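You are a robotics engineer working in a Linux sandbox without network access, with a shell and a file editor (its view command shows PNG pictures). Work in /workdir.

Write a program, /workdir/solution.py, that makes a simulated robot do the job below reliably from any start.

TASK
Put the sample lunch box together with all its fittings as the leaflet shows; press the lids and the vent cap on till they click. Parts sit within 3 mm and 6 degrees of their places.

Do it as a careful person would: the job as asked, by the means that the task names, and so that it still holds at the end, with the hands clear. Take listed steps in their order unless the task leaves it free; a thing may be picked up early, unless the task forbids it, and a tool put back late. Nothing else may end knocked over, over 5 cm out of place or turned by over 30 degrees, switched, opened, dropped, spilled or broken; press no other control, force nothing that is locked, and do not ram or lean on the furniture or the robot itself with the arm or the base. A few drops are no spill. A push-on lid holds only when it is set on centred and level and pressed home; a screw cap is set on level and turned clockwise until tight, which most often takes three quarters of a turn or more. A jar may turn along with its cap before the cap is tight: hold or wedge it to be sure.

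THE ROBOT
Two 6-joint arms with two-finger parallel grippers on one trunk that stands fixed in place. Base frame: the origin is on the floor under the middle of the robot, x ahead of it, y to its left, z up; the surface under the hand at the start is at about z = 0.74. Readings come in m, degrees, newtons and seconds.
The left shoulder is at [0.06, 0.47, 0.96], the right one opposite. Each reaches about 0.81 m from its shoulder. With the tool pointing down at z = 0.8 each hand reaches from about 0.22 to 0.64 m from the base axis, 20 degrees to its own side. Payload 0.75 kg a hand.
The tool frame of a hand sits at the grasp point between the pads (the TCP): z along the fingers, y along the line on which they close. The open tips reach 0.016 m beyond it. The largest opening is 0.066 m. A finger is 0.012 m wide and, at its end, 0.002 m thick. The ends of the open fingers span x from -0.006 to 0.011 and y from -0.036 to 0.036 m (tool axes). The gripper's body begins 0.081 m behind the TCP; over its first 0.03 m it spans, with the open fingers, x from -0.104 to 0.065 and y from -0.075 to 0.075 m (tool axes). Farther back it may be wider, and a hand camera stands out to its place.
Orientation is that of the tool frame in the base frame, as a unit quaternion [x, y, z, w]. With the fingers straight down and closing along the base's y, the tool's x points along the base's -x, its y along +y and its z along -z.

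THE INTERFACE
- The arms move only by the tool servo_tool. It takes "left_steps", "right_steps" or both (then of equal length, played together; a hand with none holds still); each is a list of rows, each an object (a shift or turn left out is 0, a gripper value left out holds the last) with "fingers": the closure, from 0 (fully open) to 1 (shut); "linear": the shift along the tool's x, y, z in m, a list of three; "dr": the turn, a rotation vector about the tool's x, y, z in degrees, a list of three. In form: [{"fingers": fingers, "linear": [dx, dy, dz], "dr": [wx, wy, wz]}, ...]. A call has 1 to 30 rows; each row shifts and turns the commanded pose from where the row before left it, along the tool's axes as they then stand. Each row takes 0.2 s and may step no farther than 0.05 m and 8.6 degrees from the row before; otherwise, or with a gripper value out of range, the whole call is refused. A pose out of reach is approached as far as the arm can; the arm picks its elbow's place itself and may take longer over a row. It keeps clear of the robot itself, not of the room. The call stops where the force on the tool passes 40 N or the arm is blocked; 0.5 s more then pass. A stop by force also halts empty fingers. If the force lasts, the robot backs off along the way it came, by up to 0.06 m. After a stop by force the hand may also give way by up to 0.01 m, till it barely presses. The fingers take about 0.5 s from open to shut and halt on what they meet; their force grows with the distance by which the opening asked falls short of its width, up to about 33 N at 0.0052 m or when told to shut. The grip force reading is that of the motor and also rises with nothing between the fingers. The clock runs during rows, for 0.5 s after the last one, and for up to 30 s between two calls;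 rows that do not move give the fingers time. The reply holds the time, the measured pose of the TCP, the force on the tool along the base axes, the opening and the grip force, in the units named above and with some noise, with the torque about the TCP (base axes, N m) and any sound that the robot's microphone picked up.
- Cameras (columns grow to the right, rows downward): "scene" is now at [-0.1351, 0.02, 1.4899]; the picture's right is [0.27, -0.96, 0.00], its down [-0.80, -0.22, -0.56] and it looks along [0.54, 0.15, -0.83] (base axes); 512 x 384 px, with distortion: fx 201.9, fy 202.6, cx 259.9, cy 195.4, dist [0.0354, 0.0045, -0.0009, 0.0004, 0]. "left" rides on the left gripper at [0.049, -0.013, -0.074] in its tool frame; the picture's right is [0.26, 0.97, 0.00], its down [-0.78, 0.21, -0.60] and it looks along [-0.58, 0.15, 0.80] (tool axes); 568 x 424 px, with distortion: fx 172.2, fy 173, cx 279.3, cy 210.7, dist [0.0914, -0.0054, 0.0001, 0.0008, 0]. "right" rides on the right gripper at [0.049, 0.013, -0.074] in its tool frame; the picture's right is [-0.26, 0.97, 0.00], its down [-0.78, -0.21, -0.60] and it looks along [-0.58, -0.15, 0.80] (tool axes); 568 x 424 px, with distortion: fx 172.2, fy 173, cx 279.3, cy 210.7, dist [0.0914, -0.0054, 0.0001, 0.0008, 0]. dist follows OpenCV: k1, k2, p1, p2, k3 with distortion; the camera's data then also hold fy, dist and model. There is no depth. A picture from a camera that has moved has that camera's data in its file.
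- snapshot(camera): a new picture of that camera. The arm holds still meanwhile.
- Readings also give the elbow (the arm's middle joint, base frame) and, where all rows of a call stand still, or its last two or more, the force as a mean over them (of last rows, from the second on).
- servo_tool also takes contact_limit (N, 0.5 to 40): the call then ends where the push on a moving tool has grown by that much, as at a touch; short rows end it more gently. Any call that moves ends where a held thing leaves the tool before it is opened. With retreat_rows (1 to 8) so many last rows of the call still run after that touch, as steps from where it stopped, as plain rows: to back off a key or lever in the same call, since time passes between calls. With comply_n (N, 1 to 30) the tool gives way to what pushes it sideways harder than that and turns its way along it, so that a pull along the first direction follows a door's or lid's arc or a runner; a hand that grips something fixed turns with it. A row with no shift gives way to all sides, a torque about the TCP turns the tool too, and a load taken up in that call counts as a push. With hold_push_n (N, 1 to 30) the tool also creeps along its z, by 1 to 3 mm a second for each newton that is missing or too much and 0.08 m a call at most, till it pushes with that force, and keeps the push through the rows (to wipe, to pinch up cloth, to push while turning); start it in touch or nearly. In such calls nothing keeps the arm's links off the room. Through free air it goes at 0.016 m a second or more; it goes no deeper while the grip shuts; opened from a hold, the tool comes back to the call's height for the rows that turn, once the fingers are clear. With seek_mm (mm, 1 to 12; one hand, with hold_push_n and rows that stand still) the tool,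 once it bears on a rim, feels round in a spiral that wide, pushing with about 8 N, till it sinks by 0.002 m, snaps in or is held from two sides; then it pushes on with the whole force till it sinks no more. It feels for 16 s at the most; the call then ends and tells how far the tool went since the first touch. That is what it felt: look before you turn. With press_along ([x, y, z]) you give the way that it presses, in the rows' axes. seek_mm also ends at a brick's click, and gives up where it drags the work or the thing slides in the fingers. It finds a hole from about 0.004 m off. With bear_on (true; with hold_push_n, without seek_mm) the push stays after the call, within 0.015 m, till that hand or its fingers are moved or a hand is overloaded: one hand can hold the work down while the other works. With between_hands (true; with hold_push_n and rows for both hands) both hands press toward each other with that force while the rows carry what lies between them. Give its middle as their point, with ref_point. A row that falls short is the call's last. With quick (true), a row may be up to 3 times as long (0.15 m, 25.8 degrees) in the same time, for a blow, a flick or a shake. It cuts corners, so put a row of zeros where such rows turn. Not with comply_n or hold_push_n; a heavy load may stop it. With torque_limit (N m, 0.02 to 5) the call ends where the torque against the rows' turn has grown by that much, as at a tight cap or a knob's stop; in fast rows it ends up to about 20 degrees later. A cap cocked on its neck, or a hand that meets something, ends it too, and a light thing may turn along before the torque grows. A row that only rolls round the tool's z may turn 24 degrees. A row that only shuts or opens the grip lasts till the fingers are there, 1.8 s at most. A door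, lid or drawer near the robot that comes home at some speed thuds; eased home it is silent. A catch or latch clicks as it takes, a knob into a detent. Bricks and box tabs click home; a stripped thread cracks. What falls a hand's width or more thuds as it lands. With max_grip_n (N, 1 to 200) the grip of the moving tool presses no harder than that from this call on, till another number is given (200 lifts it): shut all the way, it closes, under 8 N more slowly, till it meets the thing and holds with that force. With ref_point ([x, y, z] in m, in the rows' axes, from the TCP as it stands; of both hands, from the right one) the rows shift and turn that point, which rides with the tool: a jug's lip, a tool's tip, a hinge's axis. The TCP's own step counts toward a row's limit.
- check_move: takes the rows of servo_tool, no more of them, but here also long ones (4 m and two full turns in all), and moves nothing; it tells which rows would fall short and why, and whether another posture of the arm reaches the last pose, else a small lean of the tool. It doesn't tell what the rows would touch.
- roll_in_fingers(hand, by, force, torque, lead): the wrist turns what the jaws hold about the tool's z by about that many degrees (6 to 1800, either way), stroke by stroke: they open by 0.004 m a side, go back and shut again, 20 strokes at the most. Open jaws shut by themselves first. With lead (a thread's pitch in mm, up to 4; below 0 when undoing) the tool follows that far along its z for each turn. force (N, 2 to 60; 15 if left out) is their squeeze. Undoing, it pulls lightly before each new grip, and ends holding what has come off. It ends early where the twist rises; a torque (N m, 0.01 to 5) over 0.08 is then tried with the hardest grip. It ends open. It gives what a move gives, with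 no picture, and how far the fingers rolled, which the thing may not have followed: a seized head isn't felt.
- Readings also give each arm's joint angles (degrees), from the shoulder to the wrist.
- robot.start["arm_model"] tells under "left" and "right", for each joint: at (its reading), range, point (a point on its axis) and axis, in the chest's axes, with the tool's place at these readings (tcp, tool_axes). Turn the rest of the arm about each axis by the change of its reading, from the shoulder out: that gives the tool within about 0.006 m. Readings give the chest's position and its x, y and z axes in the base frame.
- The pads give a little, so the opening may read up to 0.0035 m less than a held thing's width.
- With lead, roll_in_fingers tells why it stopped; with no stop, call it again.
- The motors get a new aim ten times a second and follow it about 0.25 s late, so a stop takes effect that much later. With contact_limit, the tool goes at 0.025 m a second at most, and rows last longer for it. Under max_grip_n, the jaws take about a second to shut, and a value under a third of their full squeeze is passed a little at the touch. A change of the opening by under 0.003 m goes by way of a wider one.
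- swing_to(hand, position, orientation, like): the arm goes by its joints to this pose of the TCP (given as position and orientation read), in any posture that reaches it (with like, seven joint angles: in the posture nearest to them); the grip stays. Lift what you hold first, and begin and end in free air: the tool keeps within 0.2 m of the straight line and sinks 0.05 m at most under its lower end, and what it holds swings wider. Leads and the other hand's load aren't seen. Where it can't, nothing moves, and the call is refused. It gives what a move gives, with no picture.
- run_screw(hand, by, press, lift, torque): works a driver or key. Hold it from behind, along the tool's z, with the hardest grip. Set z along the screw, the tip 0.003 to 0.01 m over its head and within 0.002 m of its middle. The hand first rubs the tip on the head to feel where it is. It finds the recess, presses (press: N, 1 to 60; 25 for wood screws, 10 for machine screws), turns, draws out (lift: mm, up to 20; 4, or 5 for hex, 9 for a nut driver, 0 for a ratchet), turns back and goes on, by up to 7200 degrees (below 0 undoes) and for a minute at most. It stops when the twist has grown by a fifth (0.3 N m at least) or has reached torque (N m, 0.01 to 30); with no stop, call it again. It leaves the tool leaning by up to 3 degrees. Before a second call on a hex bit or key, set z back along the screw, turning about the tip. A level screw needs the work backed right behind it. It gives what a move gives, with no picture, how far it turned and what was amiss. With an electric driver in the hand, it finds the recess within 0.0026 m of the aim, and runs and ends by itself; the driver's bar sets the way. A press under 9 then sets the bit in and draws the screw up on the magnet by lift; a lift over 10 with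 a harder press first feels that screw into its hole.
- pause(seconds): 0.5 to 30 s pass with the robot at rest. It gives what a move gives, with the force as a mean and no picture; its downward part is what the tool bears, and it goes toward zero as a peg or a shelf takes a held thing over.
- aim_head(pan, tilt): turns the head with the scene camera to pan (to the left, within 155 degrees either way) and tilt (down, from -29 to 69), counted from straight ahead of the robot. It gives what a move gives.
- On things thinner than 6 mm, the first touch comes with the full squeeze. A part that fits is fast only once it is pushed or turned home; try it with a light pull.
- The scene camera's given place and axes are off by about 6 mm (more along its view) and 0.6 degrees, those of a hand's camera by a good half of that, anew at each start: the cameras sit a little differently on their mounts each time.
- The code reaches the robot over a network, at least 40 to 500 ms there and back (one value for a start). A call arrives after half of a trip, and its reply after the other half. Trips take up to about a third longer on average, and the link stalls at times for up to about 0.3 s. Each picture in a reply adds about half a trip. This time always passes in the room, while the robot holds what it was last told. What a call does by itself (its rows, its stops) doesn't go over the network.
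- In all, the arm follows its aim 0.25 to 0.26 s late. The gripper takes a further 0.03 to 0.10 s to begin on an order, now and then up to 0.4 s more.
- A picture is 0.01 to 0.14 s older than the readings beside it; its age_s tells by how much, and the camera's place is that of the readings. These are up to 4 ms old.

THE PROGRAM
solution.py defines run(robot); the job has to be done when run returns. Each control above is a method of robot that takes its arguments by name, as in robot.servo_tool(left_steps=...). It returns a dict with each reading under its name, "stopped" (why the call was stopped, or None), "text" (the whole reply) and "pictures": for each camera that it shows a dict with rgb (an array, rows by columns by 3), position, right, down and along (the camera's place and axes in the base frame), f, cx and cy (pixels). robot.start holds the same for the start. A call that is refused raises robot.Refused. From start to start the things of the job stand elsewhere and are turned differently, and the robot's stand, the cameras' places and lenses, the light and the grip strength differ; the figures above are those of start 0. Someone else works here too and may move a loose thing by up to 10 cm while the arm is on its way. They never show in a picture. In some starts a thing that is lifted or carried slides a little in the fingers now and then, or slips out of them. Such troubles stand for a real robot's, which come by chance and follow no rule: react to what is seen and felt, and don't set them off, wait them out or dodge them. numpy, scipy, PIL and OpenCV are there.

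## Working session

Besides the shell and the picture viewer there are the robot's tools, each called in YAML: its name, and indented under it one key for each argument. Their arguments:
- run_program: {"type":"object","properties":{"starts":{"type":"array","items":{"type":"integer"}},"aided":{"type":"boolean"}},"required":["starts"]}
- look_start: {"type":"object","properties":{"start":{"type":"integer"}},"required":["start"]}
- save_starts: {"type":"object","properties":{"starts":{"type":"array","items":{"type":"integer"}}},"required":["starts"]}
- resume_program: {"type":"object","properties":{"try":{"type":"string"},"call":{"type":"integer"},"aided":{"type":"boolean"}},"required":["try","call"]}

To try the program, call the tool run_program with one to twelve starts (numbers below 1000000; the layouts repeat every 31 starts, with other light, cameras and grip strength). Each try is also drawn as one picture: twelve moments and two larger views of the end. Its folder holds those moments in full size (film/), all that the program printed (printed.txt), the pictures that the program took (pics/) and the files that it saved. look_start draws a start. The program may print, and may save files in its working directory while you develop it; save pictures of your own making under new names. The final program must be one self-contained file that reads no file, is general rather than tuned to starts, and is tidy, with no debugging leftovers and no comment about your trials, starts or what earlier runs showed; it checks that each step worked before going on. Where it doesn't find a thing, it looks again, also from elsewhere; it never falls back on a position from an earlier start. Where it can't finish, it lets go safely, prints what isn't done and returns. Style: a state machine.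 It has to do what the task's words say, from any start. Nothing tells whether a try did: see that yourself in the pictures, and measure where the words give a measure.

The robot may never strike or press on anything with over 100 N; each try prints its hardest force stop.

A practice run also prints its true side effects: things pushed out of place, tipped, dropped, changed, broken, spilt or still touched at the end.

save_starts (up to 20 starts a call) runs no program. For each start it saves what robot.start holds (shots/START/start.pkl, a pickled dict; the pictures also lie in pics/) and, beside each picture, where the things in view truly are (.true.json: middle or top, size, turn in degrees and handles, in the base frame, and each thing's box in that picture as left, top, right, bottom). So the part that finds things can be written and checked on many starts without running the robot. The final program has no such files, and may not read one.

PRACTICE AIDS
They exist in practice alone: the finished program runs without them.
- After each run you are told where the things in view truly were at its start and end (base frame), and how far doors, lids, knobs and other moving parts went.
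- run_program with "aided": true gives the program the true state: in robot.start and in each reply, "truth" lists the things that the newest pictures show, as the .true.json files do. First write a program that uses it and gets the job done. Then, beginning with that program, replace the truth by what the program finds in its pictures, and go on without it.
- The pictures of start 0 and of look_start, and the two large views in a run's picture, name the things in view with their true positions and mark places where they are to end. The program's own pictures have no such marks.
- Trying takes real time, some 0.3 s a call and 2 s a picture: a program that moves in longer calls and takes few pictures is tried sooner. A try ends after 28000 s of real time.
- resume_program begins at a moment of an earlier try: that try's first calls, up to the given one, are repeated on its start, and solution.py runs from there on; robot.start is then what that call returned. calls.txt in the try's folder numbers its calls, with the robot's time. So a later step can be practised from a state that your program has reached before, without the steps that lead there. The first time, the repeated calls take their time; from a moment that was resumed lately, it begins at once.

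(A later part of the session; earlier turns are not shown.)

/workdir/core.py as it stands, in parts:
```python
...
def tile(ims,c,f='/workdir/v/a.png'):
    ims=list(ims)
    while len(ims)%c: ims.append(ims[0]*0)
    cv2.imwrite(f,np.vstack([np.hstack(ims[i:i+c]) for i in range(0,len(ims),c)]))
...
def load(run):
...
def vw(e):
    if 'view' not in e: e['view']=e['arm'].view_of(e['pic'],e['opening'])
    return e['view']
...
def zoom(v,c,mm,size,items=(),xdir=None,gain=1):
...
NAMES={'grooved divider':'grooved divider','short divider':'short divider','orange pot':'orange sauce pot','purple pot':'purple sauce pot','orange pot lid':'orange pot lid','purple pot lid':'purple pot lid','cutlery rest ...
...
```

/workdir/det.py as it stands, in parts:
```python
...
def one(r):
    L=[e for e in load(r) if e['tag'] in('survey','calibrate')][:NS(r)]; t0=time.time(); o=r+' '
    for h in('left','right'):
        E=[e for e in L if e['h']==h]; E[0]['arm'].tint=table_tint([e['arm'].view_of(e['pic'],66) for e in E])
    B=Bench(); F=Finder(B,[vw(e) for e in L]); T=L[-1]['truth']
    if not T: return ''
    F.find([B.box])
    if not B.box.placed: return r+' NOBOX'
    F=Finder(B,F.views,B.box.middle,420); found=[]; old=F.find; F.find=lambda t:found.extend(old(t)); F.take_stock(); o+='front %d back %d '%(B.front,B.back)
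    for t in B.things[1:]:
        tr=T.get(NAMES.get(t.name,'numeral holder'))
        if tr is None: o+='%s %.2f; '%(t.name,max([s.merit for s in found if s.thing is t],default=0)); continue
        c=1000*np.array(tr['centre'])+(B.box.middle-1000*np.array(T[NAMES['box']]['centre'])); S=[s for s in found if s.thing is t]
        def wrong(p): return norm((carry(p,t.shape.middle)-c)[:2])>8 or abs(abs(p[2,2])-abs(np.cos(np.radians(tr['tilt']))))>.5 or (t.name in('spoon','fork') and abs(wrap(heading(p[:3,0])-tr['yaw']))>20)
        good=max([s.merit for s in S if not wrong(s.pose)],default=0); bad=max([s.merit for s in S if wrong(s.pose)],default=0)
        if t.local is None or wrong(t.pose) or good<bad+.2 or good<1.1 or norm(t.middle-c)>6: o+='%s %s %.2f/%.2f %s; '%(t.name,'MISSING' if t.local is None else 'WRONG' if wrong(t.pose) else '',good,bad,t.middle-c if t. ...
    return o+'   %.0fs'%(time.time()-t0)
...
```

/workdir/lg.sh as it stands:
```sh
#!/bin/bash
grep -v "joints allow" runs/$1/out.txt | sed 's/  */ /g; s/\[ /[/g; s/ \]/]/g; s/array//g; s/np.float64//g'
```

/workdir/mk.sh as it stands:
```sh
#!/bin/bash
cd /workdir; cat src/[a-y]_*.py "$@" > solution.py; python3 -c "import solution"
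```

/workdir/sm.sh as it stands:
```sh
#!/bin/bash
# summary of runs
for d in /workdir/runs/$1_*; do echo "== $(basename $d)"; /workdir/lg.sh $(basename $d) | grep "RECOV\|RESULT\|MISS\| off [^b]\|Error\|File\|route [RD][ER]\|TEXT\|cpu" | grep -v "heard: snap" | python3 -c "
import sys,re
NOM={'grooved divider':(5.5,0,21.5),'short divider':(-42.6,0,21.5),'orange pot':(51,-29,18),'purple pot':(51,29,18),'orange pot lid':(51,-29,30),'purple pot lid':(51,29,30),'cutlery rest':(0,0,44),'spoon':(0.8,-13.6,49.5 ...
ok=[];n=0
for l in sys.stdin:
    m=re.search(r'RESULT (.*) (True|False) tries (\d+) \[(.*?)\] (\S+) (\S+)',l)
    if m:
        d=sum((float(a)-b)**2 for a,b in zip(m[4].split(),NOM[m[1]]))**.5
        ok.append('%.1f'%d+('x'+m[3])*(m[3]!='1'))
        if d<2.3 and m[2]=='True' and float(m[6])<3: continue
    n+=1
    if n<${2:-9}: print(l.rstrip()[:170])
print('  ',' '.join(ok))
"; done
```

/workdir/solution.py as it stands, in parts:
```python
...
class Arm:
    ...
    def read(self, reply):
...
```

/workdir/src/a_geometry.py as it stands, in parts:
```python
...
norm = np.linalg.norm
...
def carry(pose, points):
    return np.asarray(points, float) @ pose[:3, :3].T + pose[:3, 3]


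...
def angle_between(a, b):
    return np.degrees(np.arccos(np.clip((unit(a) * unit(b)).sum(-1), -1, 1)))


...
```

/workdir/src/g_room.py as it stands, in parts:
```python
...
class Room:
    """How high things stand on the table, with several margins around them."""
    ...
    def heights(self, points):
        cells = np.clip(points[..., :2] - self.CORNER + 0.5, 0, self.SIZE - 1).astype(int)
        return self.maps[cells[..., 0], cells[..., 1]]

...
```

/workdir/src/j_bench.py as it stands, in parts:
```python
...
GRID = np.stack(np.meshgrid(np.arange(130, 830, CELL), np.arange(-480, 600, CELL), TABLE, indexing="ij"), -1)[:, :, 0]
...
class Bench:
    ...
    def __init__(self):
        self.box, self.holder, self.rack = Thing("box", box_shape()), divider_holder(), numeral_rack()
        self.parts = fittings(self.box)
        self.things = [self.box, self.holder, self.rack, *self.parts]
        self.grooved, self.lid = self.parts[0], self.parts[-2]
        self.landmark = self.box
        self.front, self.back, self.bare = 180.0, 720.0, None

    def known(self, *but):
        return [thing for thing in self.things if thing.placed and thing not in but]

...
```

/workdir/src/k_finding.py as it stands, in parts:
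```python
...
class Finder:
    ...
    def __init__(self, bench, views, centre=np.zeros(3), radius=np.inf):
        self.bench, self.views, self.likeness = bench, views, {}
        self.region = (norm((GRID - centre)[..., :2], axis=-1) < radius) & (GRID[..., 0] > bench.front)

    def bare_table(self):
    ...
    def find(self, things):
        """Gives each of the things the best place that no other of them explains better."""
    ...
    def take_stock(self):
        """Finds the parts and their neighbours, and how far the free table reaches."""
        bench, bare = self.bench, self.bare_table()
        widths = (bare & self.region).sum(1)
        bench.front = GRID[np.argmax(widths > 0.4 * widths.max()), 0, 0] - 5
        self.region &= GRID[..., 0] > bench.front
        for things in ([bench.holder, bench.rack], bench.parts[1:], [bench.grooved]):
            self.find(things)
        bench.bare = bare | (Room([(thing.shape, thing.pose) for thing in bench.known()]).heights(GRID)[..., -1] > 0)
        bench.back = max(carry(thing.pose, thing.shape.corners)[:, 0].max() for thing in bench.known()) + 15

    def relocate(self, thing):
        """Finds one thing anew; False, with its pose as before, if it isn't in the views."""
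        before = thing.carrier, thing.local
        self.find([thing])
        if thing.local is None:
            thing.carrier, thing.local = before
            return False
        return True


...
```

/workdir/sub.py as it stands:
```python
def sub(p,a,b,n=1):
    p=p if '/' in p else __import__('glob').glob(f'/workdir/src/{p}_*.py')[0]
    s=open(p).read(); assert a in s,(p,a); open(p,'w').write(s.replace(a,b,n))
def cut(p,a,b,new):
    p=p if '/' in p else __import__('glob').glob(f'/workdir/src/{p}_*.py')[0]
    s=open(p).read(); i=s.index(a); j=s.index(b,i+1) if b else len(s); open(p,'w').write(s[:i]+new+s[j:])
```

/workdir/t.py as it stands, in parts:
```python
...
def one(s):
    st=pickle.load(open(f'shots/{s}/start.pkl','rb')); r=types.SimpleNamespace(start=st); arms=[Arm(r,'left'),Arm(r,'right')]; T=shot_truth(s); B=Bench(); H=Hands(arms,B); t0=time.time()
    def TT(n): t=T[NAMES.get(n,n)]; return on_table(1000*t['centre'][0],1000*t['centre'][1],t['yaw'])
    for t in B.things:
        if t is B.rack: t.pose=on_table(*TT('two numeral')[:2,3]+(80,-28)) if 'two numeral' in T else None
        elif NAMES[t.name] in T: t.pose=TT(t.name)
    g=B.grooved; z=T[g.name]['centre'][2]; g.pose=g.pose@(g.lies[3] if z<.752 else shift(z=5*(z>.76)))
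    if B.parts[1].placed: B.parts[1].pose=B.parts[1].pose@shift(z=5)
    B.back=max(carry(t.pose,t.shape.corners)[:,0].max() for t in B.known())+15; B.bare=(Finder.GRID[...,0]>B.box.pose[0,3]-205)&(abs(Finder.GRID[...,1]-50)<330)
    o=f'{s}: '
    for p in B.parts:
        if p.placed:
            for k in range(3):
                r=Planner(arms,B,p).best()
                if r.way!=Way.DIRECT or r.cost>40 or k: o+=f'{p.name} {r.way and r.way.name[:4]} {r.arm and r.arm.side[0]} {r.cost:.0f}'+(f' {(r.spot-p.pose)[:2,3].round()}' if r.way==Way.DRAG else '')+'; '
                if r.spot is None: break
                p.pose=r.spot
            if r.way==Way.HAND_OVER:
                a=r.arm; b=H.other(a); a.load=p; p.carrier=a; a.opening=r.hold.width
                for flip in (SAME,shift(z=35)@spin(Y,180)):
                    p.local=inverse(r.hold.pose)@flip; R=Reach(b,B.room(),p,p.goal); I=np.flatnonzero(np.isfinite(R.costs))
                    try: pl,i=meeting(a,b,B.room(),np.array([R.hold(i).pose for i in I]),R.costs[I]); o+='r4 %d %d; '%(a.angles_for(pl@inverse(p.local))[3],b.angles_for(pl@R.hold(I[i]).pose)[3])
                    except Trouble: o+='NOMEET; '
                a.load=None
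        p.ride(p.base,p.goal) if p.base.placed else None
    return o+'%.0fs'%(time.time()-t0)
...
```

View /workdir/v/a.png

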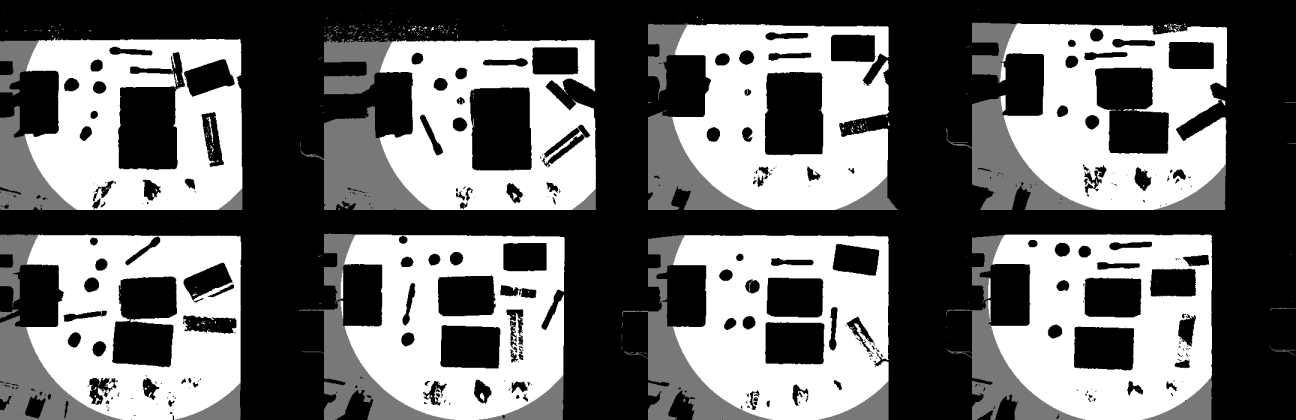

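```bash
cd /workdir && python3 - <<'E'
from sub import *
sub('k',' & (GRID[..., 0] > bench.front)\n',' & bench.area\n')
sub('j','self.front, self.back, self.bare = 180.0, 720.0, None','self.area, self.back, self.bare = GRID[..., 0] > 180, 720.0, None')
cut('k','''        widths = (bare & self.region)''','''    def relocate''','''        for axis in (0, 1):
            counts = (bare & self.region).sum(1 - axis)
            lines = np.moveaxis(GRID[..., axis], axis, 0)[counts > 0.25 * counts.max()]
            self.region &= (GRID[..., axis] > lines.min() - 5) & (GRID[..., axis] < lines.max() + 5)
        self.find([bench.holder, bench.rack])
        self.find(bench.parts[1:])
        bench.back = max(carry(thing.pose, thing.shape.corners)[:, 0].max() for thing in bench.known(bench.grooved)) + 15
        self.region &= GRID[..., 0] < bench.back
        self.find([bench.grooved])
        bench.area = cv2.dilate(self.region.astype(np.uint8), np.ones((5, 41), np.uint8)) > 0
        bench.bare = bare | (Room([(thing.shape, thing.pose) for thing in bench.known()]).heights(GRID)[..., -1] > 0)

''')
E
sed -i "s/o+='front %d back %d '%(B.front,B.back)/o+='area %s %s '%(GRID[B.area].min(0)[:2],GRID[B.area].max(0)[:2])/" det.py
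./mk.sh exp/common.py exp/log.py && OMP_NUM_THREADS=1 python3 det.py 021 019_start23 018_start26 013_start23; OMP_NUM_THREADS=1 python3 t.py 0 18
```

```text
021_start0 area [ 254. -412.] [706. 368.] numeral rack 0.76; short divider  0.99/0.71 ;    36s
021_start1 area [ 256. -314.] [708. 466.] numeral rack 1.49; short divider  0.89/0.64 ;    32s
021_start10 area [ 204. -414.] [656. 364.] numeral rack 1.47; orange pot  1.08/1.24 ;    33s
021_start6 area [ 202. -424.] [654. 410.] numeral rack 1.60; grooved divider  1.28/0.80 [ 1.3  5.5 -2.7];    39s
019_start23 area [ 206. -408.] [664. 364.] numeral rack 1.52; orange pot  1.39/1.32 ;    29s
018_start26 area [ 206. -414.] [676. 364.] numeral rack 1.65;    32s
013_start23 area [ 202. -410.] [660. 364.] numeral rack 1.61;    29smultiprocessing.pool.RemoteTraceback: 
"""
Traceback (most recent call last):
  File "/workdir/t.py", line 9, in one
    g=B.grooved; z=T[g.name]['centre'][2]; g.pose=g.pose@(g.lies[3] if z<.752 else shift(z=5*(z>.76)))
                                                          ~~~~~~^^^
IndexError: list index out of range
"""

The above exception was the direct cause of the following exception:

Traceback (most recent call last):
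  File "/workdir/t.py", line 31, in <module>
    for o in p.imap(one,list(map(int,sys.argv[1:])) or range(31)): print(o.replace('grooved divider','gd'))
             ~~~~~~^^^^^^^^^^^^^^^^^^^^^^^^^^^^^^^^^^^^^^^^^^^^^^
IndexError: list index out of range
```

```bash
cd /workdir && sed -i 's/lies\[3\]/lies[2]/; s/Finder.GRID/GRID/g' t.py && OMP_NUM_THREADS=1 python3 t.py 0 18; cat > lint.py <<'E'
import ast,builtins,re,sys
src=open('solution.py').read(); t=ast.parse(src)
defined=set(dir(builtins)); attrs=set(); used=set(); uattr=set()
for n in ast.walk(t):
    if isinstance(n,(ast.FunctionDef,ast.ClassDef)): defined.add(n.name)
    elif isinstance(n,ast.arg): defined.add(n.arg)
    elif isinstance(n,ast.alias): defined.add(n.asname or n.name)
    elif isinstance(n,ast.Name): (defined if isinstance(n.ctx,ast.Store) else used).add(n.id)
    elif isinstance(n,ast.Attribute):
        if isinstance(n.ctx,ast.Store): attrs.add(n.attr)
        elif not(isinstance(n.value,ast.Name) and n.value.id in('np','cv2','State','Way','itertools','Rotation')): uattr.add(n.attr)
import numpy as np
print('undefined',used-defined); print('unused',(defined|attrs)-set(dir(builtins))-used-uattr)
print('unknown attrs',uattr-defined-attrs-set(dir(np.ndarray))-set(dir(dict))-set(dir(list))-set(dir(str)))
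print('long',[(i+1,len(l)) for i,l in enumerate(src.split('\n')) if len(l)>120].__len__())
E
./mk.sh; python3 lint.py; ./mk.sh exp/common.py exp/log.py
```

```text
0: gd HAND l 68; r4 -48 7; NOMEET; box lid DRAG l 61 [  0. 110.]; box lid DIRE l 5; 3s
18: gd RELA l 93; gd HAND r 63; r4 39 -44; r4 32 -44; orange pot DIRE l 49; purple pot lid RELA r 61; purple pot lid DIRE l 16; 4s
undefined {'trouble'}
unused {'calibrate', 'inspect', 'choose', 'plan', 'recover', 'nearest_turn', 'approach', 'release', 'finish', 'least_squares', '_', 'check', 'press'}
unknown attrs {'_replace', 'volume', 'snapshot', 'integers', 'swing_to', 'permutation', 'as_rotvec', 'query', 'neighbors', 'setter', 'Refused', 'multivariate_normal', 'simplices', 'servo_tool', 'solve', 'equations', 'support', 'svd', 'default_rng', 'normal', 'as_matrix', 'as_quat', 'inv', 'cholesky'}
long 14
```

run_program:
  starts: [2,3,4,5,7,8]
  aided: true

```text
start 2: the program ran to its end; ended at 1072 s after 669 calls; force stops 0; side effects: none; picture: runs/022_start2/film.png
truly, at the start (base frame, m): sample lunch box middle [0.472, -0.015, 0.771], turned -86.0 degrees; grooved divider middle [0.283, 0.183, 0.744], turned -91.0 degrees; short divider middle [0.349, 0.204, 0.762], turned -97.0 degrees; orange sauce pot middle [0.315, -0.155, 0.754], turned 72.0 degrees; purple sauce pot middle [0.614, -0.159, 0.754], turned 45.0 degrees; cutlery rest middle [0.483, 0.251, 0.744], turned -97.0 degrees; thick spoon middle [0.432, -0.175, 0.746], turned -153.0 degrees; thick fork middle [0.374, 0.011, 0.746], turned -90.0 degrees; orange pot lid middle [0.315, 0.071, 0.746], turned 30.0 degrees; purple pot lid middle [0.291, -0.237, 0.746], turned 159.0 degrees; lunch box lid middle [0.62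, 0.01, 0.757], turned -90.0 degrees; vent cap middle [0.32, -0.098, 0.748], turned 103.0 degrees; two numeral middle [0.385, -0.317, 0.78], turned -90.0 degrees; divider holder middle [0.37, 0.201, 0.748], turned -97.0 degrees; seven numeral middle [0.385, -0.373, 0.78], turned -90.0 degrees; yuan sign middle [0.465, -0.317, 0.78], turned -90.0 degrees
truly, at the end (base frame, m): sample lunch box middle [0.459, -0.029, 0.771], turned -83.0 degrees; grooved divider middle [0.46, -0.034, 0.761], turned 6.0 degrees; orange sauce pot middle [0.437, -0.083, 0.758], turned -105.0 degrees; cutlery rest middle [0.459, -0.03, 0.783], turned -83.0 degrees; thick spoon middle [0.447, -0.03, 0.789], turned -84.0 degrees; thick fork middle [0.475, -0.029, 0.789], turned -85.0 degrees; orange pot lid middle [0.437, -0.083, 0.77], turned -42.0 degrees; purple pot lid middle [0.495, -0.077, 0.77], turned -25.0 degrees; lunch box lid middle [0.459, -0.029, 0.813], turned -83.0 degrees; vent cap middle [0.459, -0.029, 0.83], turned 21.0 degrees; seven numeral middle [0.385, -0.373, 0.78], turned -90.0 degrees; numeral rail middle [0.35, -0.56, 0.758], turned -90.0 degrees; yellow pane middle [0.532, 0.555, 0.811], turned -90.0 degrees; nine numeral middle [0.465, -0.373, 0.78], turned -90.0 degrees; two numeral middle [0.385, -0.317, 0.78], turned -90.0 degrees; lantern roof middle [0.405, 0.61, 0.775], turned -90.0 degrees
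The lunch box is put together.

start 3: the program ran to its end; ended at 751 s after 440 calls; force stops 0; side effects: none; picture: runs/022_start3/film.png
truly, at the start (base frame, m): sample lunch box middle [0.43, 0.06, 0.771], turned -90.0 degrees; grooved divider middle [0.388, 0.222, 0.744], turned 171.0 degrees; short divider middle [0.256, 0.275, 0.762], turned -89.0 degrees; orange sauce pot middle [0.349, -0.088, 0.754], turned -151.0 degrees; purple sauce pot middle [0.425, -0.086, 0.754], turned 115.0 degrees; cutlery rest middle [0.565, 0.29, 0.744], turned 95.0 degrees; thick spoon middle [0.406, -0.171, 0.746], turned -13.0 degrees; thick fork middle [0.304, 0.073, 0.746], turned -109.0 degrees; orange pot lid middle [0.268, -0.192, 0.746], turned 141.0 degrees; purple pot lid middle [0.542, -0.082, 0.746], turned -23.0 degrees; lunch box lid middle [0.57, 0.06, 0.757], turned -90.0 degrees; vent cap middle [0.572, -0.149, 0.748], turned -131.0 degrees; divider holder middle [0.278, 0.275, 0.748], turned -89.0 degrees; two numeral middle [0.335, -0.267, 0.78], turned -90.0 degrees; yuan sign middle [0.415, -0.267, 0.78], turned -90.0 degrees; seven numeral middle [0.335, -0.323, 0.78], turned -90.0 degrees
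truly, at the end (base frame, m): sample lunch box middle [0.432, 0.061, 0.771], turned -90.0 degrees; grooved divider middle [0.432, 0.055, 0.761], turned 0.0 degrees; orange sauce pot middle [0.403, 0.01, 0.758], turned 129.0 degrees; cutlery rest middle [0.431, 0.061, 0.783], turned 90.0 degrees; thick spoon middle [0.418, 0.06, 0.789], turned -90.0 degrees; thick fork middle [0.446, 0.059, 0.789], turned -89.0 degrees; orange pot lid middle [0.403, 0.01, 0.77], turned -31.0 degrees; purple pot lid middle [0.461, 0.01, 0.77], turned -92.0 degrees; lunch box lid middle [0.432, 0.061, 0.813], turned -90.0 degrees; vent cap middle [0.432, 0.061, 0.83], turned -101.0 degrees; numeral rail middle [0.3, -0.51, 0.758], turned -90.0 degrees; seven numeral middle [0.335, -0.323, 0.78], turned -90.0 degrees; yellow pane middle [0.482, 0.605, 0.811], turned -90.0 degrees; price stand base middle [0.425, -0.51, 0.751], turned -90.0 degrees; nine numeral middle [0.415, -0.323, 0.78], turned -90.0 degrees; yellow pane middle [0.523, 0.605, 0.811], turned -90.0 degrees
The lunch box is put together.

start 4: the program ran to its end; ended at 1224 s after 626 calls; force stops 0; side effects: none; picture: runs/022_start4/film.png
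truly, at the start (base frame, m): sample lunch box middle [0.521, 0.064, 0.771], turned -95.0 degrees; grooved divider middle [0.368, 0.283, 0.748], turned -89.0 degrees; short divider middle [0.434, 0.252, 0.762], turned -61.0 degrees; orange sauce pot middle [0.418, -0.079, 0.754], turned -70.0 degrees; purple sauce pot middle [0.348, -0.076, 0.754], turned -2.0 degrees; cutlery rest middle [0.637, 0.321, 0.744], turned -64.0 degrees; thick spoon middle [0.363, 0.071, 0.746], turned -81.0 degrees; thick fork middle [0.417, 0.038, 0.746], turned -93.0 degrees; orange pot lid middle [0.598, -0.124, 0.746], turned -133.0 degrees; purple pot lid middle [0.419, -0.193, 0.746], turned 80.0 degrees; lunch box lid middle [0.67, 0.06, 0.757], turned -90.0 degrees; vent cap middle [0.485, -0.086, 0.748], turned 18.0 degrees; divider holder middle [0.453, 0.263, 0.748], turned -61.0 degrees; two numeral middle [0.435, -0.267, 0.78], turned -90.0 degrees; seven numeral middle [0.435, -0.323, 0.78], turned -90.0 degrees; yuan sign middle [0.515, -0.267, 0.78], turned -90.0 degrees
truly, at the end (base frame, m): sample lunch box middle [0.519, 0.059, 0.771], turned -95.0 degrees; grooved divider middle [0.518, 0.054, 0.761], turned -5.0 degrees; cutlery rest middle [0.519, 0.059, 0.783], turned -95.0 degrees; thick spoon middle [0.505, 0.06, 0.789], turned -95.0 degrees; thick fork middle [0.532, 0.056, 0.789], turned -95.0 degrees; orange pot lid middle [0.486, 0.01, 0.77], turned -20.0 degrees; purple pot lid middle [0.543, 0.005, 0.77], turned 135.0 degrees; lunch box lid middle [0.519, 0.059, 0.813], turned -95.0 degrees; vent cap middle [0.519, 0.059, 0.83], turned 44.0 degrees; numeral rail middle [0.4, -0.51, 0.758], turned -90.0 degrees; seven numeral middle [0.435, -0.323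, 0.78], turned -90.0 degrees; two numeral middle [0.435, -0.267, 0.78], turned -90.0 degrees; price stand base middle [0.525, -0.51, 0.751], turned -90.0 degrees; nine numeral middle [0.515, -0.323, 0.78], turned -90.0 degrees; lantern roof middle [0.455, 0.66, 0.775], turned -90.0 degrees; yellow pane middle [0.582, 0.605, 0.811], turned -90.0 degrees
The lunch box is put together.

start 5: the program ran to its end; ended at 704 s after 370 calls; force stops 0; side effects: none; picture: runs/022_start5/film.png
truly, at the start (base frame, m): sample lunch box middle [0.476, -0.032, 0.771], turned -90.0 degrees; grooved divider middle [0.522, 0.132, 0.744], turned -38.0 degrees; short divider middle [0.321, 0.167, 0.762], turned -99.0 degrees; orange sauce pot middle [0.333, -0.183, 0.754], turned 81.0 degrees; purple sauce pot middle [0.316, -0.323, 0.754], turned 36.0 degrees; cutlery rest middle [0.6, 0.243, 0.744], turned 174.0 degrees; thick spoon middle [0.332, -0.018, 0.746], turned -90.0 degrees; thick fork middle [0.378, -0.059, 0.746], turned -96.0 degrees; orange pot lid middle [0.51, -0.188, 0.746], turned -165.0 degrees; purple pot lid middle [0.413, -0.185, 0.746], turned -7.0 degrees; lunch box lid middle [0.638, -0.119, 0.757], turned -87.0 degrees; vent cap middle [0.368, -0.237, 0.748], turned -156.0 degrees; yuan sign middle [0.465, -0.367, 0.78], turned -90.0 degrees; nine numeral middle [0.465, -0.423, 0.78], turned -90.0 degrees; two numeral middle [0.385, -0.367, 0.78], turned -90.0 degrees; seven numeral middle [0.385, -0.423, 0.78], turned -90.0 degrees
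truly, at the end (base frame, m): sample lunch box middle [0.475, -0.037, 0.771], turned -90.0 degrees; grooved divider middle [0.475, -0.043, 0.761], turned 0.0 degrees; short divider middle [0.475, 0.006, 0.761], turned 90.0 degrees; orange sauce pot middle [0.293, -0.016, 0.754], turned -6.0 degrees; purple sauce pot middle [0.316, -0.323, 0.754], turned 36.0 degrees; cutlery rest middle [0.6, 0.243, 0.744], turned 174.0 degrees; thick spoon middle [0.332, -0.018, 0.746], turned -90.0 degrees; thick fork middle [0.378, -0.059, 0.746], turned -96.0 degrees; orange pot lid middle [0.51, -0.188, 0.746], turned -165.0 degrees; purple pot lid middle [0.413, -0.185, 0.746], turned -7.0 degrees; lunch box lid middle [0.638, -0.119, 0.757], turned -87.0 degrees; vent cap middle [0.368, -0.237, 0.748], turned -156.0 degrees; seven numeral middle [0.385, -0.423, 0.78], turned -90.0 degrees; two numeral middle [0.385, -0.367, 0.78], turned -90.0 degrees; nine numeral middle [0.465, -0.423, 0.78], turned -90.0 degrees; lantern roof middle [0.405, 0.56, 0.775], turned -90.0 degrees
Not fitted: orange pot, purple pot, orange pot lid, purple pot lid, cutlery rest, spoon, fork, box lid, vent cap, as the orange pot can't be set down as it is held.

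start 7: the program ran to its end; ended at 953 s after 559 calls; force stops 0; side effects: none; picture: runs/022_start7/film.png
truly, at the start (base frame, m): sample lunch box middle [0.469, 0.026, 0.771], turned -89.0 degrees; grooved divider middle [0.515, 0.278, 0.744], turned 98.0 degrees; short divider middle [0.308, 0.17, 0.762], turned -86.0 degrees; orange sauce pot middle [0.342, -0.211, 0.754], turned -143.0 degrees; purple sauce pot middle [0.509, -0.228, 0.754], turned -121.0 degrees; cutlery rest middle [0.615, 0.255, 0.744], turned -81.0 degrees; thick spoon middle [0.303, -0.014, 0.746], turned 114.0 degrees; thick fork middle [0.373, 0.01, 0.746], turned -90.0 degrees; orange pot lid middle [0.425, -0.15, 0.746], turned 67.0 degrees; purple pot lid middle [0.563, -0.143, 0.746], turned -152.0 degrees; lunch box lid middle [0.62, 0.01, 0.757], turned -90.0 degrees; vent cap middle [0.654, -0.135, 0.748], turned 19.0 degrees; divider holder middle [0.33, 0.172, 0.748], turned -86.0 degrees; two numeral middle [0.385, -0.317, 0.78], turned -90.0 degrees; seven numeral middle [0.385, -0.373, 0.78], turned -90.0 degrees; yuan sign middle [0.465, -0.317, 0.78], turned -90.0 degrees
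truly, at the end (base frame, m): sample lunch box middle [0.467, 0.024, 0.771], turned -88.0 degrees; grooved divider middle [0.468, 0.018, 0.761], turned 2.0 degrees; orange sauce pot middle [0.44, -0.028, 0.758], turned 129.0 degrees; cutlery rest middle [0.468, 0.024, 0.783], turned -88.0 degrees; thick spoon middle [0.455, 0.022, 0.789], turned -87.0 degrees; thick fork middle [0.479, 0.025, 0.789], turned -87.0 degrees; orange pot lid middle [0.44, -0.028, 0.77], turned 60.0 degrees; purple pot lid middle [0.499, -0.026, 0.77], turned 141.0 degrees; lunch box lid middle [0.467, 0.024, 0.813], turned -88.0 degrees; vent cap middle [0.467, 0.024, 0.83], turned 12.0 degrees; seven numeral middle [0.385, -0.373, 0.78], turned -90.0 degrees; numeral rail middle [0.35, -0.56, 0.758], turned -90.0 degrees; two numeral middle [0.385, -0.317, 0.78], turned -90.0 degrees; nine numeral middle [0.465, -0.373, 0.78], turned -90.0 degrees; yellow pane middle [0.531, 0.555, 0.811], turned -90.0 degrees; lantern roof middle [0.405, 0.61, 0.775], turned -90.0 degrees
The lunch box is put together.

start 8: the program ran to its end; ended at 730 s after 438 calls; force stops 0; side effects: none; picture: runs/022_start8/film.png
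truly, at the start (base frame, m): sample lunch box middle [0.419, -0.008, 0.771], turned -91.0 degrees; grooved divider middle [0.303, 0.25, 0.744], turned 96.0 degrees; short divider middle [0.351, 0.193, 0.762], turned -90.0 degrees; orange sauce pot middle [0.272, -0.102, 0.754], turned 156.0 degrees; purple sauce pot middle [0.383, -0.173, 0.754], turned -152.0 degrees; cutlery rest middle [0.565, 0.231, 0.744], turned 174.0 degrees; thick spoon middle [0.251, 0.049, 0.746], turned -87.0 degrees; thick fork middle [0.319, 0.01, 0.746], turned -90.0 degrees; orange pot lid middle [0.265, -0.176, 0.746], turned -131.0 degrees; purple pot lid middle [0.537, -0.2, 0.746], turned 63.0 degrees; lunch box lid middle [0.591, -0.038, 0.757], turned -91.0 degrees; vent cap middle [0.246, -0.272, 0.748], turned 95.0 degrees; divider holder middle [0.373, 0.193, 0.748], turned -90.0 degrees; two numeral middle [0.335, -0.317, 0.78], turned -90.0 degrees; yuan sign middle [0.415, -0.317, 0.78], turned -90.0 degrees; seven numeral middle [0.335, -0.373, 0.78], turned -90.0 degrees
truly, at the end (base frame, m): sample lunch box middle [0.422, -0.006, 0.771], turned -89.0 degrees; grooved divider middle [0.422, -0.012, 0.761], turned 1.0 degrees; cutlery rest middle [0.422, -0.006, 0.783], turned 91.0 degrees; thick spoon middle [0.406, -0.006, 0.789], turned -89.0 degrees; thick fork middle [0.435, -0.006, 0.789], turned -89.0 degrees; orange pot lid middle [0.393, -0.058, 0.77], turned -71.0 degrees; purple pot lid middle [0.452, -0.056, 0.77], turned -38.0 degrees; lunch box lid middle [0.422, -0.006, 0.813], turned -89.0 degrees; vent cap middle [0.422, -0.006, 0.83], turned -4.0 degrees; seven numeral middle [0.335, -0.373, 0.78], turned -90.0 degrees; yellow pane middle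 [0.482, 0.555, 0.811], turned -90.0 degrees; nine numeral middle [0.415, -0.373, 0.78], turned -90.0 degrees; two numeral middle [0.335, -0.317, 0.78], turned -90.0 degrees; numeral rail middle [0.3, -0.56, 0.758], turned -90.0 degrees; yellow pane middle [0.523, 0.555, 0.811], turned -90.0 degrees; lantern roof middle [0.355, 0.61, 0.775], turned -90.0 degrees
The lunch box is put together.
```

```bash
cd /workdir; ./sm.sh 022 12
```

```text
== 022_start2
123 off grooved divider [-9.1 1.4 -5.8] 0.25
350 RESULT orange pot False tries 1 [50.1 -28.6 18.] -26.00 0 [4. 32.]
350 RECOVER !! the orange pot doesn't sit well
635 RESULT fork False tries 1 [0.2 17. 49.] -2.00 0 [43. 56.]
635 RECOVER !! the fork doesn't sit well
676 RESULT fork False tries 1 [1. 14. 49.] -2.00 0 [43. 56.]
676 RECOVER !! the fork doesn't sit well
716 RESULT fork False tries 1 [1.3 14.9 49.] 0.00 0 [43. 56.]
716 RECOVER !! the fork doesn't sit well
756 RESULT fork False tries 1 [1.2 13.9 49.] 0.00 0 [43. 56.]
756 RECOVER !! the fork doesn't sit well
   0.9 0.7 1.0 0.6 0.4 0.6 0.5 1.0 1.9 3.5 0.7 1.5 0.7 1.0 2.1 1.5 0.7 1.6 2.5 0.4 1.0
== 022_start3
385 RESULT purple pot False tries 1 [50.5 28.9 18.] 86.00 0 [4. 32.]
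385 RECOVER !! the purple pot doesn't sit well
751 cpu 102.60
   0.7 1.0 0.5 0.5 0.5 1.0 0.0 1.7 1.0 1.4 0.4 1.0x2
== 022_start4
192 route RELAY left 106.04 open 45 at [40. -1.9 17.5] tilt 34.79 [372.5 -180.]
221 RECOVER !! the grooved divider is not where it was
267 route RELAY left 106.04 open 45 at [-40. -1.9 17.5] tilt 34.76 [337.5 -180.]
376 RECOVER !! the hands can't meet at the grooved divider
591 RECOVER !! the orange pot can't be set down as it is held
686 route RELAY right 61.76 open 51 at [-0. 0. 9.1] tilt 24.94 [355. -45.]
774 route RELAY right 49.44 open 51 at [0. 0. 7.5] tilt 0.05 [355. -45.]
998 RESULT fork False tries 1 [0.9 13.1 49.] 0.00 0 [43. 56.]
998 RECOVER !! the fork doesn't sit well
1036 RESULT fork False tries 1 [-0.2 14. 49.] 0.00 0 [43. 56.]
1036 RECOVER !! the fork doesn't sit well
   0.9 0.7 0.4 0.6 0.5 1.1 1.7x3 1.7 0.7 1.2 0.7 0.4 1.0
== 022_start5
189 TEXT stopped in row 7 (left hand): the held thing left the tool; the commanded pose is now the measured one
189 RECOVER !! the left arm was halted
378 RECOVER !! the orange pot can't be set down as it is held
425 RECOVER !! the orange pot can't be set down as it is held
491 RESULT orange pot False tries 1 [50. -29. 18.] 96.00 0 [4. 32.]
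491 RECOVER !! the orange pot doesn't sit well
497 RECOVER !! the orange pot is not where it was
533 RECOVER !! the orange pot can't be set down as it is held
582 RECOVER !! the orange pot can't be set down as it is held
631 RECOVER !! the orange pot can't be set down as it is held
680 RECOVER !! the orange pot can't be set down as it is held
   1.3 1.7 1.0
== 022_start7
394 RESULT purple pot False tries 1 [51.5 29.1 18.] 8.00 0 [4. 32.]
394 RECOVER !! the purple pot doesn't sit well
631 RESULT spoon False tries 1 [-1.2 -12. 49.] 0.00 0 [43. 56.]
631 RECOVER !! the spoon doesn't sit well
665 RESULT spoon True tries 1 [0.6 -11. 49.] -1.00 0 [43. 56.]
705 RESULT fork False tries 1 [0.6 16. 49.] -2.00 0 [43. 56.]
705 RECOVER !! the fork doesn't sit well
746 RESULT fork False tries 1 [0.5 14. 49.] -1.00 0 [43. 56.]
746 RECOVER !! the fork doesn't sit well
779 RESULT fork False tries 1 [-0.5 14. 49.] 0.00 0 [43. 56.]
779 RECOVER !! the fork doesn't sit well
   1.2 0.8 0.5 0.5 0.5 0.5 1.2 1.4 2.6 2.7 2.5 0.7 1.4 2.2 0.4 1.0
== 022_start8
560 RESULT spoon True tries 1 [0.7 -16. 49.] -1.00 0 [43. 56.]
602 RESULT fork False tries 1 [-0.8 12. 49.] 0.00 0 [43. 56.]
602 RECOVER !! the fork doesn't sit well
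730 cpu 97.77
   1.3 1.9 1.4 0.0 1.0 1.4x3 1.7 2.5 2.3 1.0 0.4 1.0
```

```bash
cd /workdir && for r in 2 3 5 7; do ./lg.sh 022_start$r | grep -B2 "RESULT.*False" | grep -v "^--" | cut -c1-110 | head -9; done; ./lg.sh 022_start7 | awk '$1>=650 && $1<=705' | grep -v "loose\|CHOOSE\|APPROACH\|grip 66\|PICK\|CHECK\|RELEASE" | cut -c1-110; ./lg.sh 022_start5 | awk '$1>=355 && $1<=426' | grep "route\|line\|tight" | cut -c1-110
```

```text
350 fit#43 orange pot 0.57 89 d [-0. 0.4 -0.1 -0. -0. 0.] err [-5.8 1.9 1.8] tilt 0
350 fit#43 orange pot 0.79 61 d [-1.2 0.1 -2.6 -2.6 2.5 0.1] err [-7. 1.5 -0.6] tilt 0
350 RESULT orange pot False tries 1 [50.1 -28.6 18.] -26.00 0 [4. 32.]
635 fit#85 fork 0.70 129 d [4. -0.4 0.1 0. 0. -1.7] err [-5.7 1.4 1.2] tilt 0
635 fit#85 fork 0.74 129 d [4. 0.7 1.9 -3. 2.8 -2.2] err [-5.7 2.4 3.] tilt 0
635 RESULT fork False tries 1 [0.2 17. 49.] -2.00 0 [43. 56.]
676 fit#91 fork 0.67 139 d [0.2 -0. 0.2 0. 0.1 -2.2] err [-6.5 2.2 1.4] tilt 0
676 fit#91 fork 0.85 143 d [0. 2.2 4.8 -2.9 4. -2.5] err [-6.8 4.4 6.] tilt 0
676 RESULT fork False tries 1 [1. 14. 49.] -2.00 0 [43. 56.]
385 fit#49 purple pot 0.66 59 d [0.2 -0.2 -0.1 -0. 0. 0.] err [-0. 0.7 0.9] tilt 0
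385 fit#49 purple pot 0.83 72 d [0.1 -0.2 -2.2 -2.9 2.5 0.] err [-0.1 0.6 -1.3] tilt 0
385 RESULT purple pot False tries 1 [50.5 28.9 18.] 86.00 0 [4. 32.]
491 fit#60 orange pot 0.65 72 d [-0.6 -0.3 0.2 0. 0.1 0.] err [0.3 -3.6 0.9] tilt 0
491 fit#60 orange pot 0.98 58 d [1.2 0.2 -9.4 1.5 2.5 -0.] err [2.1 -3. -8.6] tilt 0
491 RESULT orange pot False tries 1 [50. -29. 18.] 96.00 0 [4. 32.]
394 fit#49 purple pot 0.69 60 d [-0.1 -1. -0.2 -0. 0. 0.] err [2.3 1.9 0.7] tilt 0
394 fit#49 purple pot 0.82 57 d [0.3 -0.6 -2.9 -0.3 0.7 0.] err [2.6 2.2 -2.] tilt 0
394 RESULT purple pot False tries 1 [51.5 29.1 18.] 8.00 0 [4. 32.]
631 fit#79 spoon 0.84 144 d [1.1 1.7 -0.1 0.1 -0.1 0.1] err [2.2 1.6 0.7] tilt 0
631 fit#79 spoon 0.87 146 d [1.1 1.5 -0.4 0.4 -2. -0.] err [2.2 1.5 0.5] tilt 0
631 RESULT spoon False tries 1 [-1.2 -12. 49.] 0.00 0 [43. 56.]
705 fit#91 fork 0.75 138 d [3.1 -0. 0.1 -0. 0. -1.9] err [3. 1.6 0.8] tilt 0
705 fit#91 fork 0.81 133 d [2.9 1.3 1.2 -2.3 0.5 -2.3] err [2.8 2.9 1.9] tilt 0
705 RESULT fork False tries 1 [0.6 16. 49.] -2.00 0 [43. 56.]
650 fit#83 spoon tight 0.66 88 d [-0.1 -1.6 0.5 -0.5 -0.1 0.] err [3.1 1.4 -0.9] tilt 11
650 fit#83 box 0.95 184 d [-0. -0.2 -0. 0.1 -0. 0.2] err [2.6 1.5 0.8] tilt 0
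653 line dz -56 miss [0.5 1.5 -0.8] w 11.8
653 LOWER
654 line dz -0 miss [-0.5 0.3 1.2] w 11.8
654 fit#84 spoon tight 0.76 88 d [0. -1.4 0.4 -0.2 -0.1 0.3] err [3. 1. -1.1] tilt 10
654 fit#84 box 0.73 161 d [0.2 -0.4 0. 0.2 0. 0.2] err [2.9 1.2 0.8] tilt 0
657 line dz -9 miss [-0.4 -0.5 -0.3] w 11.8
658 line dz -8 miss [-0.2 -0.8 1.2] w 11.8
660 line dz -0 miss [-0.3 -0.7 0.1] w 11.8
662 grip 17.00 -> 16.80 0.00
664 line dz 70 miss [-0.2 0.9 -0.] w 16.8
665 fit#85 box 0.85 259 d [-0.9 0.4 -0.2 0.1 0. -0.1] err [3. 1.6 0.6] tilt 0
665 fit#85 spoon 0.75 149 d [2.1 0.3 0.2 0. -0. 0.2] err [2.6 2. 0.8] tilt 0
665 fit#85 spoon 0.80 153 d [2.2 0.2 1.2 1.2 -0.7 0.1] err [2.7 1.9 1.8] tilt 0
665 RESULT spoon True tries 1 [0.6 -11. 49.] -1.00 0 [43. 56.]
665 PLAN fork
665 route DIRECT left 35.00 open 22 at [-20. 0. 9.8] tilt 13.96
676 fit#86 fork 0.89 138 d [-1. 1. 0.3 -0. 0.1 -0.4] err [3. 1.7 0.9] tilt 0
678 line dz -51 miss [-0.1 1.2 -0.5] w 28.1
678 fit#87 fork 0.82 174 d [-0.1 -0.1 -0.1 0.1 0. 0.1] err [2.9 1.7 0.5] tilt 0
680 grip 22.00 -> 22.00 0.10
681 line dz -18 miss [-1.3 0.8 -2.5] w 22.0
684 grip 0.00 -> 11.90 33.20
686 line dz 70 miss [0.4 -0.4 -0.7] w 11.9
686 fit#88 fork tight 0.44 108 d [0.1 -0.8 1.1 -0.8 -0.1 -0.] err [2.8 1.7 -0.3] tilt 11
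686 BRING
690 fit#89 fork tight 0.65 107 d [0.2 -0.1 0.9 -1.3 -0.3 -0.3] err [2.1 2.2 -0.1] tilt 11
690 fit#89 box 0.89 174 d [-0.1 0.3 0.1 -0.1 -0. -0.1] err [2.9 1.8 0.7] tilt 0
693 line dz -55 miss [0.3 -0.2 1.2] w 11.9
693 LOWER
694 line dz -2 miss [-0.4 0.7 -0.9] w 11.8
694 fit#90 fork tight 0.37 107 d [-0.1 -0.4 0.7 -0.5 0. -0.3] err [2. 1.9 -0.6] tilt 10
694 fit#90 box 0.70 158 d [0.2 0.1 -0.3 -0.2 -0. 0.1] err [3.1 1.9 0.4] tilt 0
697 line dz -7 miss [0.4 0.5 0.] w 11.8
698 line dz -9 miss [0.8 -0.4 1.5] w 11.8
700 line dz 0 miss [-0.7 -0.1 0.7] w 11.8
702 grip 16.00 -> 15.80 0.00
704 line dz 70 miss [0.5 -0.8 1.] w 15.8
705 fit#91 box 0.85 236 d [-4.9 -0.5 0.3 -0. -0. 0.5] err [2.2 1.4 0.6] tilt 0
705 fit#91 fork 0.75 138 d [3.1 -0. 0.1 -0. 0. -1.9] err [3. 1.6 0.8] tilt 0
705 fit#91 fork 0.81 133 d [2.9 1.3 1.2 -2.3 0.5 -2.3] err [2.8 2.9 1.9] tilt 0
705 RESULT fork False tries 1 [0.6 16. 49.] -2.00 0 [43. 56.]
705 RECOVER !! the fork doesn't sit well
705 PLAN fork
705 route DIRECT left 37.13 open 22 at [-35. 0. 9.5] tilt 11.15
360 line dz -49 miss [-0.6 -0. 0.] w 65.8
364 line dz -19 miss [-0.1 1.3 0.8] w 45.9
368 line dz 70 miss [-0.2 -1. -0.4] w 34.3
368 fit#46 orange pot tight 0.92 73 d [-0.1 0.2 0.2 0.1 0.6 0.] err [0.5 -0.6 1.] tilt 1
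374 fit#47 orange pot tight 0.66 70 d [0.1 0.2 -0.1 0.1 -0.1 -0.] err [1.3 -1.9 1.3] tilt 1
377 line dz -51 miss [-1.9 -1. -2.5] w 34.0
378 line dz 2 miss [-0.1 0.5 -0.8] w 34.0
378 fit#48 orange pot tight 0.52 69 d [0.1 0.1 0.1 0. -0.1 0.] err [1.3 -2.1 1.1] tilt 1
381 line dz 57 miss [1.5 1. 0.9] w 34.0
388 fit#49 orange pot tight 0.55 61 d [-0.1 -0.5 -0.1 -0.7 -0.1 -0.] err [2.2 -3. 2.8] tilt 10
391 line dz -71 miss [1.1 -1.6 4.] w 34.0
396 line dz 70 miss [0.2 -0.2 -0.2] w 46.0
396 route DIRECT right 11.94 open 46 at [0. 0. 23.2] tilt 10.00
409 line dz -48 miss [0.2 -0.3 -0.3] w 66.0
412 line dz -19 miss [0.6 0.4 1.3] w 46.0
414 line dz -2 miss [-0.2 1.3 0.5] w 46.0
418 line dz 70 miss [0.3 -0.3 -2.3] w 33.9
418 fit#52 orange pot tight 0.71 73 d [1. -1.2 1. -0.8 -0.4 -0.] err [2. -0.4 1.9] tilt 1
425 fit#53 orange pot tight 0.57 72 d [-1.3 -0.3 -0.8 -0. 0.5 -0.] err [-0.3 -2.7 5.6] tilt 1
```

```bash
cd /workdir && cat > sl.py <<'E'
from core import *
for f in [f for a in sys.argv[1:] for f in sorted(glob.glob(f'runs/{a}*/log.pkl'))]:
    r=f.split('/')[1]; L=pickle.load(open(f,'rb'))['log']
    for i,e in enumerate(L):
        F=e['fits']
        if len(F)>=2 and F[0]['name']==F[1]['name'] and e['tag']!='check' and NAMES[F[0]['name']] in e['fresh']:
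            t,l=sorted(F[:2],key=lambda f:np.trace(f['cov'])); n=t['name']; tr=e['truth'][NAMES[n]]; S=TH[n].shape
            def err(f): return (carry(f['pose'],S.middle)[2]-1000*tr['centre'][2]-.7, min(abs(x-tr['tilt']) for a in [angle_between(f['pose'][:3,2],Z)] for x in (a,180-a)))
            acc=l['support']>max(t['support']+.12,.45) and norm(carry(l['pose'],S.corners)-carry(t['pose'],S.corners),axis=1).max()>1.5
            et,el=err(t),err(l)
            if acc or abs(et[0])>2.8 or et[1]>3: print(r[:3],r[9:],'#%d'%i,e['tag'][:4],n,'ACC' if acc else '','%.2f/%d %.2f/%d'%(t['support'],t.get('count',0),l['support'],l.get('count',0)),'%.1f %.0f | %.1f %.0f'%(*et,*el))
E
echo "TH={t.name:t for t in Bench().things}" >> core.py; python3 sl.py 021 022 | grep -v "^022 7 .*\(fork\|spoon\)\|^021 10 .*short"
```

```text
021 0 #48 lowe orange pot ACC 0.40/0 0.54/0 0.1 1 | -1.2 3
021 1 #33 lay_ grooved divider  0.13/0 0.23/0 -25.0 0 | -22.5 0
021 1 #67 pick short divider  0.55/0 0.44/0 -7.3 1 | -2.5 2
021 1 #68 brin short divider  0.68/0 0.67/0 -7.6 0 | -1.7 1
021 1 #69 lowe short divider  0.56/0 0.67/0 -7.7 1 | -2.2 1
021 1 #74 brin orange pot ACC 0.37/0 0.78/0 0.4 0 | 0.8 1
021 10 #37 brin grooved divider  0.62/0 0.68/0 2.7 4 | 1.3 1
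021 10 #38 lowe grooved divider  0.49/0 0.52/0 2.9 4 | 0.6 2
021 10 #39 lowe grooved divider  0.58/0 0.59/0 1.9 4 | 0.5 1
021 10 #61 lowe orange pot ACC 0.53/0 0.66/0 0.0 0 | 2.0 2
021 10 #79 lowe purple pot lid ACC 0.48/0 0.65/0 -1.1 1 | -0.2 1
021 10 #89 pick spoon  0.51/0 0.52/0 -0.5 7 | 1.0 6
021 10 #90 brin spoon  0.57/0 0.57/0 -1.0 8 | -0.6 8
021 10 #91 lowe spoon  0.50/0 0.51/0 -0.1 8 | 2.1 5
021 6 #32 brin grooved divider  0.73/0 0.80/0 2.2 4 | 0.5 1
021 6 #33 lowe grooved divider  0.69/0 0.75/0 2.6 4 | 0.2 1
021 6 #50 brin purple pot ACC 0.64/0 0.77/0 0.3 1 | -0.5 4
021 6 #51 lowe purple pot  0.64/0 0.65/0 -1.4 5 | -1.1 5
021 6 #68 pick cutlery rest ACC 0.53/0 0.85/0 2.2 1 | -0.8 0
021 6 #87 pick fork ACC 0.51/0 0.63/0 1.9 6 | -0.8 3
021 6 #100 pick vent cap ACC 0.56/0 0.82/0 -1.7 1 | -0.0 1
022 2 #82 pick fork  0.55/0 0.56/0 -0.7 9 | -0.2 9
022 2 #83 brin fork  0.52/0 0.55/0 -0.3 9 | 0.8 8
022 2 #84 lowe fork  0.48/0 0.51/0 -0.7 7 | 0.1 7
022 2 #88 pick fork  0.64/0 0.71/0 -0.9 8 | 0.6 6
022 2 #89 brin fork  0.63/0 0.69/0 -1.1 8 | 0.8 7
022 2 #90 lowe fork  0.59/0 0.64/0 -0.6 7 | 0.9 5
022 3 #42 lowe orange pot ACC 0.51/0 0.64/0 0.4 0 | -2.6 0
022 4 #47 hand grooved divider ACC 0.58/0 0.78/0 -1.0 0 | -1.9 0
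022 4 #124 pick fork  0.77/0 0.84/0 1.9 5 | 1.9 7
022 4 #125 brin fork  0.60/0 0.62/0 3.0 5 | 6.3 4
022 4 #126 lowe fork  0.85/0 0.91/0 2.1 5 | 1.8 2
022 5 #31 hand grooved divider  0.72/0 0.74/0 -2.9 1 | -2.2 1
022 5 #35 brin grooved divider  0.76/0 0.77/0 -0.1 4 | -1.0 1
022 5 #48 lowe orange pot ACC 0.52/0 0.68/0 0.4 0 | 0.8 7
022 5 #49 lay_ orange pot ACC 0.55/0 0.83/0 2.1 9 | 2.3 0
022 5 #52 pick orange pot ACC 0.71/0 0.95/0 1.2 0 | 2.7 0
022 5 #53 brin orange pot ACC 0.57/0 0.79/0 4.9 0 | 1.0 6
022 5 #54 lay_ orange pot  0.74/0 0.83/0 1.6 5 | 0.3 4
022 5 #57 pick orange pot ACC 0.67/0 0.95/0 1.2 2 | 3.4 1
022 5 #59 lowe orange pot ACC 0.56/0 0.79/0 1.0 0 | 0.7 6
022 5 #69 lowe orange pot ACC 0.53/0 0.74/0 -0.1 0 | -0.0 9
022 5 #70 lay_ orange pot ACC 0.59/0 0.83/0 2.0 9 | 2.7 0
022 5 #73 pick orange pot ACC 0.64/0 0.93/0 0.2 1 | 2.3 1
022 5 #75 lowe orange pot ACC 0.50/0 0.66/0 1.2 0 | 1.6 6
022 5 #76 lay_ orange pot ACC 0.57/0 0.80/0 1.8 7 | 0.4 2
022 5 #79 pick orange pot ACC 0.68/0 0.94/0 1.0 2 | 3.0 1
022 5 #81 lowe orange pot ACC 0.57/0 0.77/0 1.5 1 | 0.8 6
022 5 #82 lay_ orange pot  0.68/0 0.78/0 0.9 7 | 0.8 1
022 5 #85 pick orange pot ACC 0.77/0 0.93/0 1.4 1 | 2.5 1
022 5 #87 lowe orange pot ACC 0.59/0 0.78/0 0.4 0 | -0.3 8
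022 5 #88 fini orange pot ACC 0.67/0 0.87/0 0.9 8 | 2.2 0
022 8 #42 lowe orange pot ACC 0.53/0 0.67/0 -0.3 1 | 1.7 4
022 8 #72 pick spoon  0.44/0 0.47/0 -0.4 7 | -0.5 5
022 8 #73 brin spoon  0.49/0 0.52/0 -1.3 9 | -1.4 7
022 8 #74 lowe spoon  0.38/0 0.40/0 -0.8 9 | -2.1 9
```

```bash
cd /workdir && cat > t6.py <<'E'
from core import *
ims=[]
for r,i in [('022_start5',48),('022_start5',52),('022_start5',69),('022_start8',42),('021_start6',50),('022_start5',60)]:
    e=load(r)[i]; v=vw(e); f=[f for f in e['fits'] if 'pot' in f['name']]; f=min(f,key=lambda f:np.trace(f['cov'])); S=TH[f['name']].shape
    c=carry(f['pose'],S.middle); ims.append(np.vstack([zoom(v,c,62,(280,280)),zoom(v,c,62,(280,280),[(S,f['pose'],[(TH[n].shape,p) for n,p in f['poses'].items() if n!=f['name']])])]))
tile(ims,6)
E
python3 t6.py
```

```text
(no output)
```

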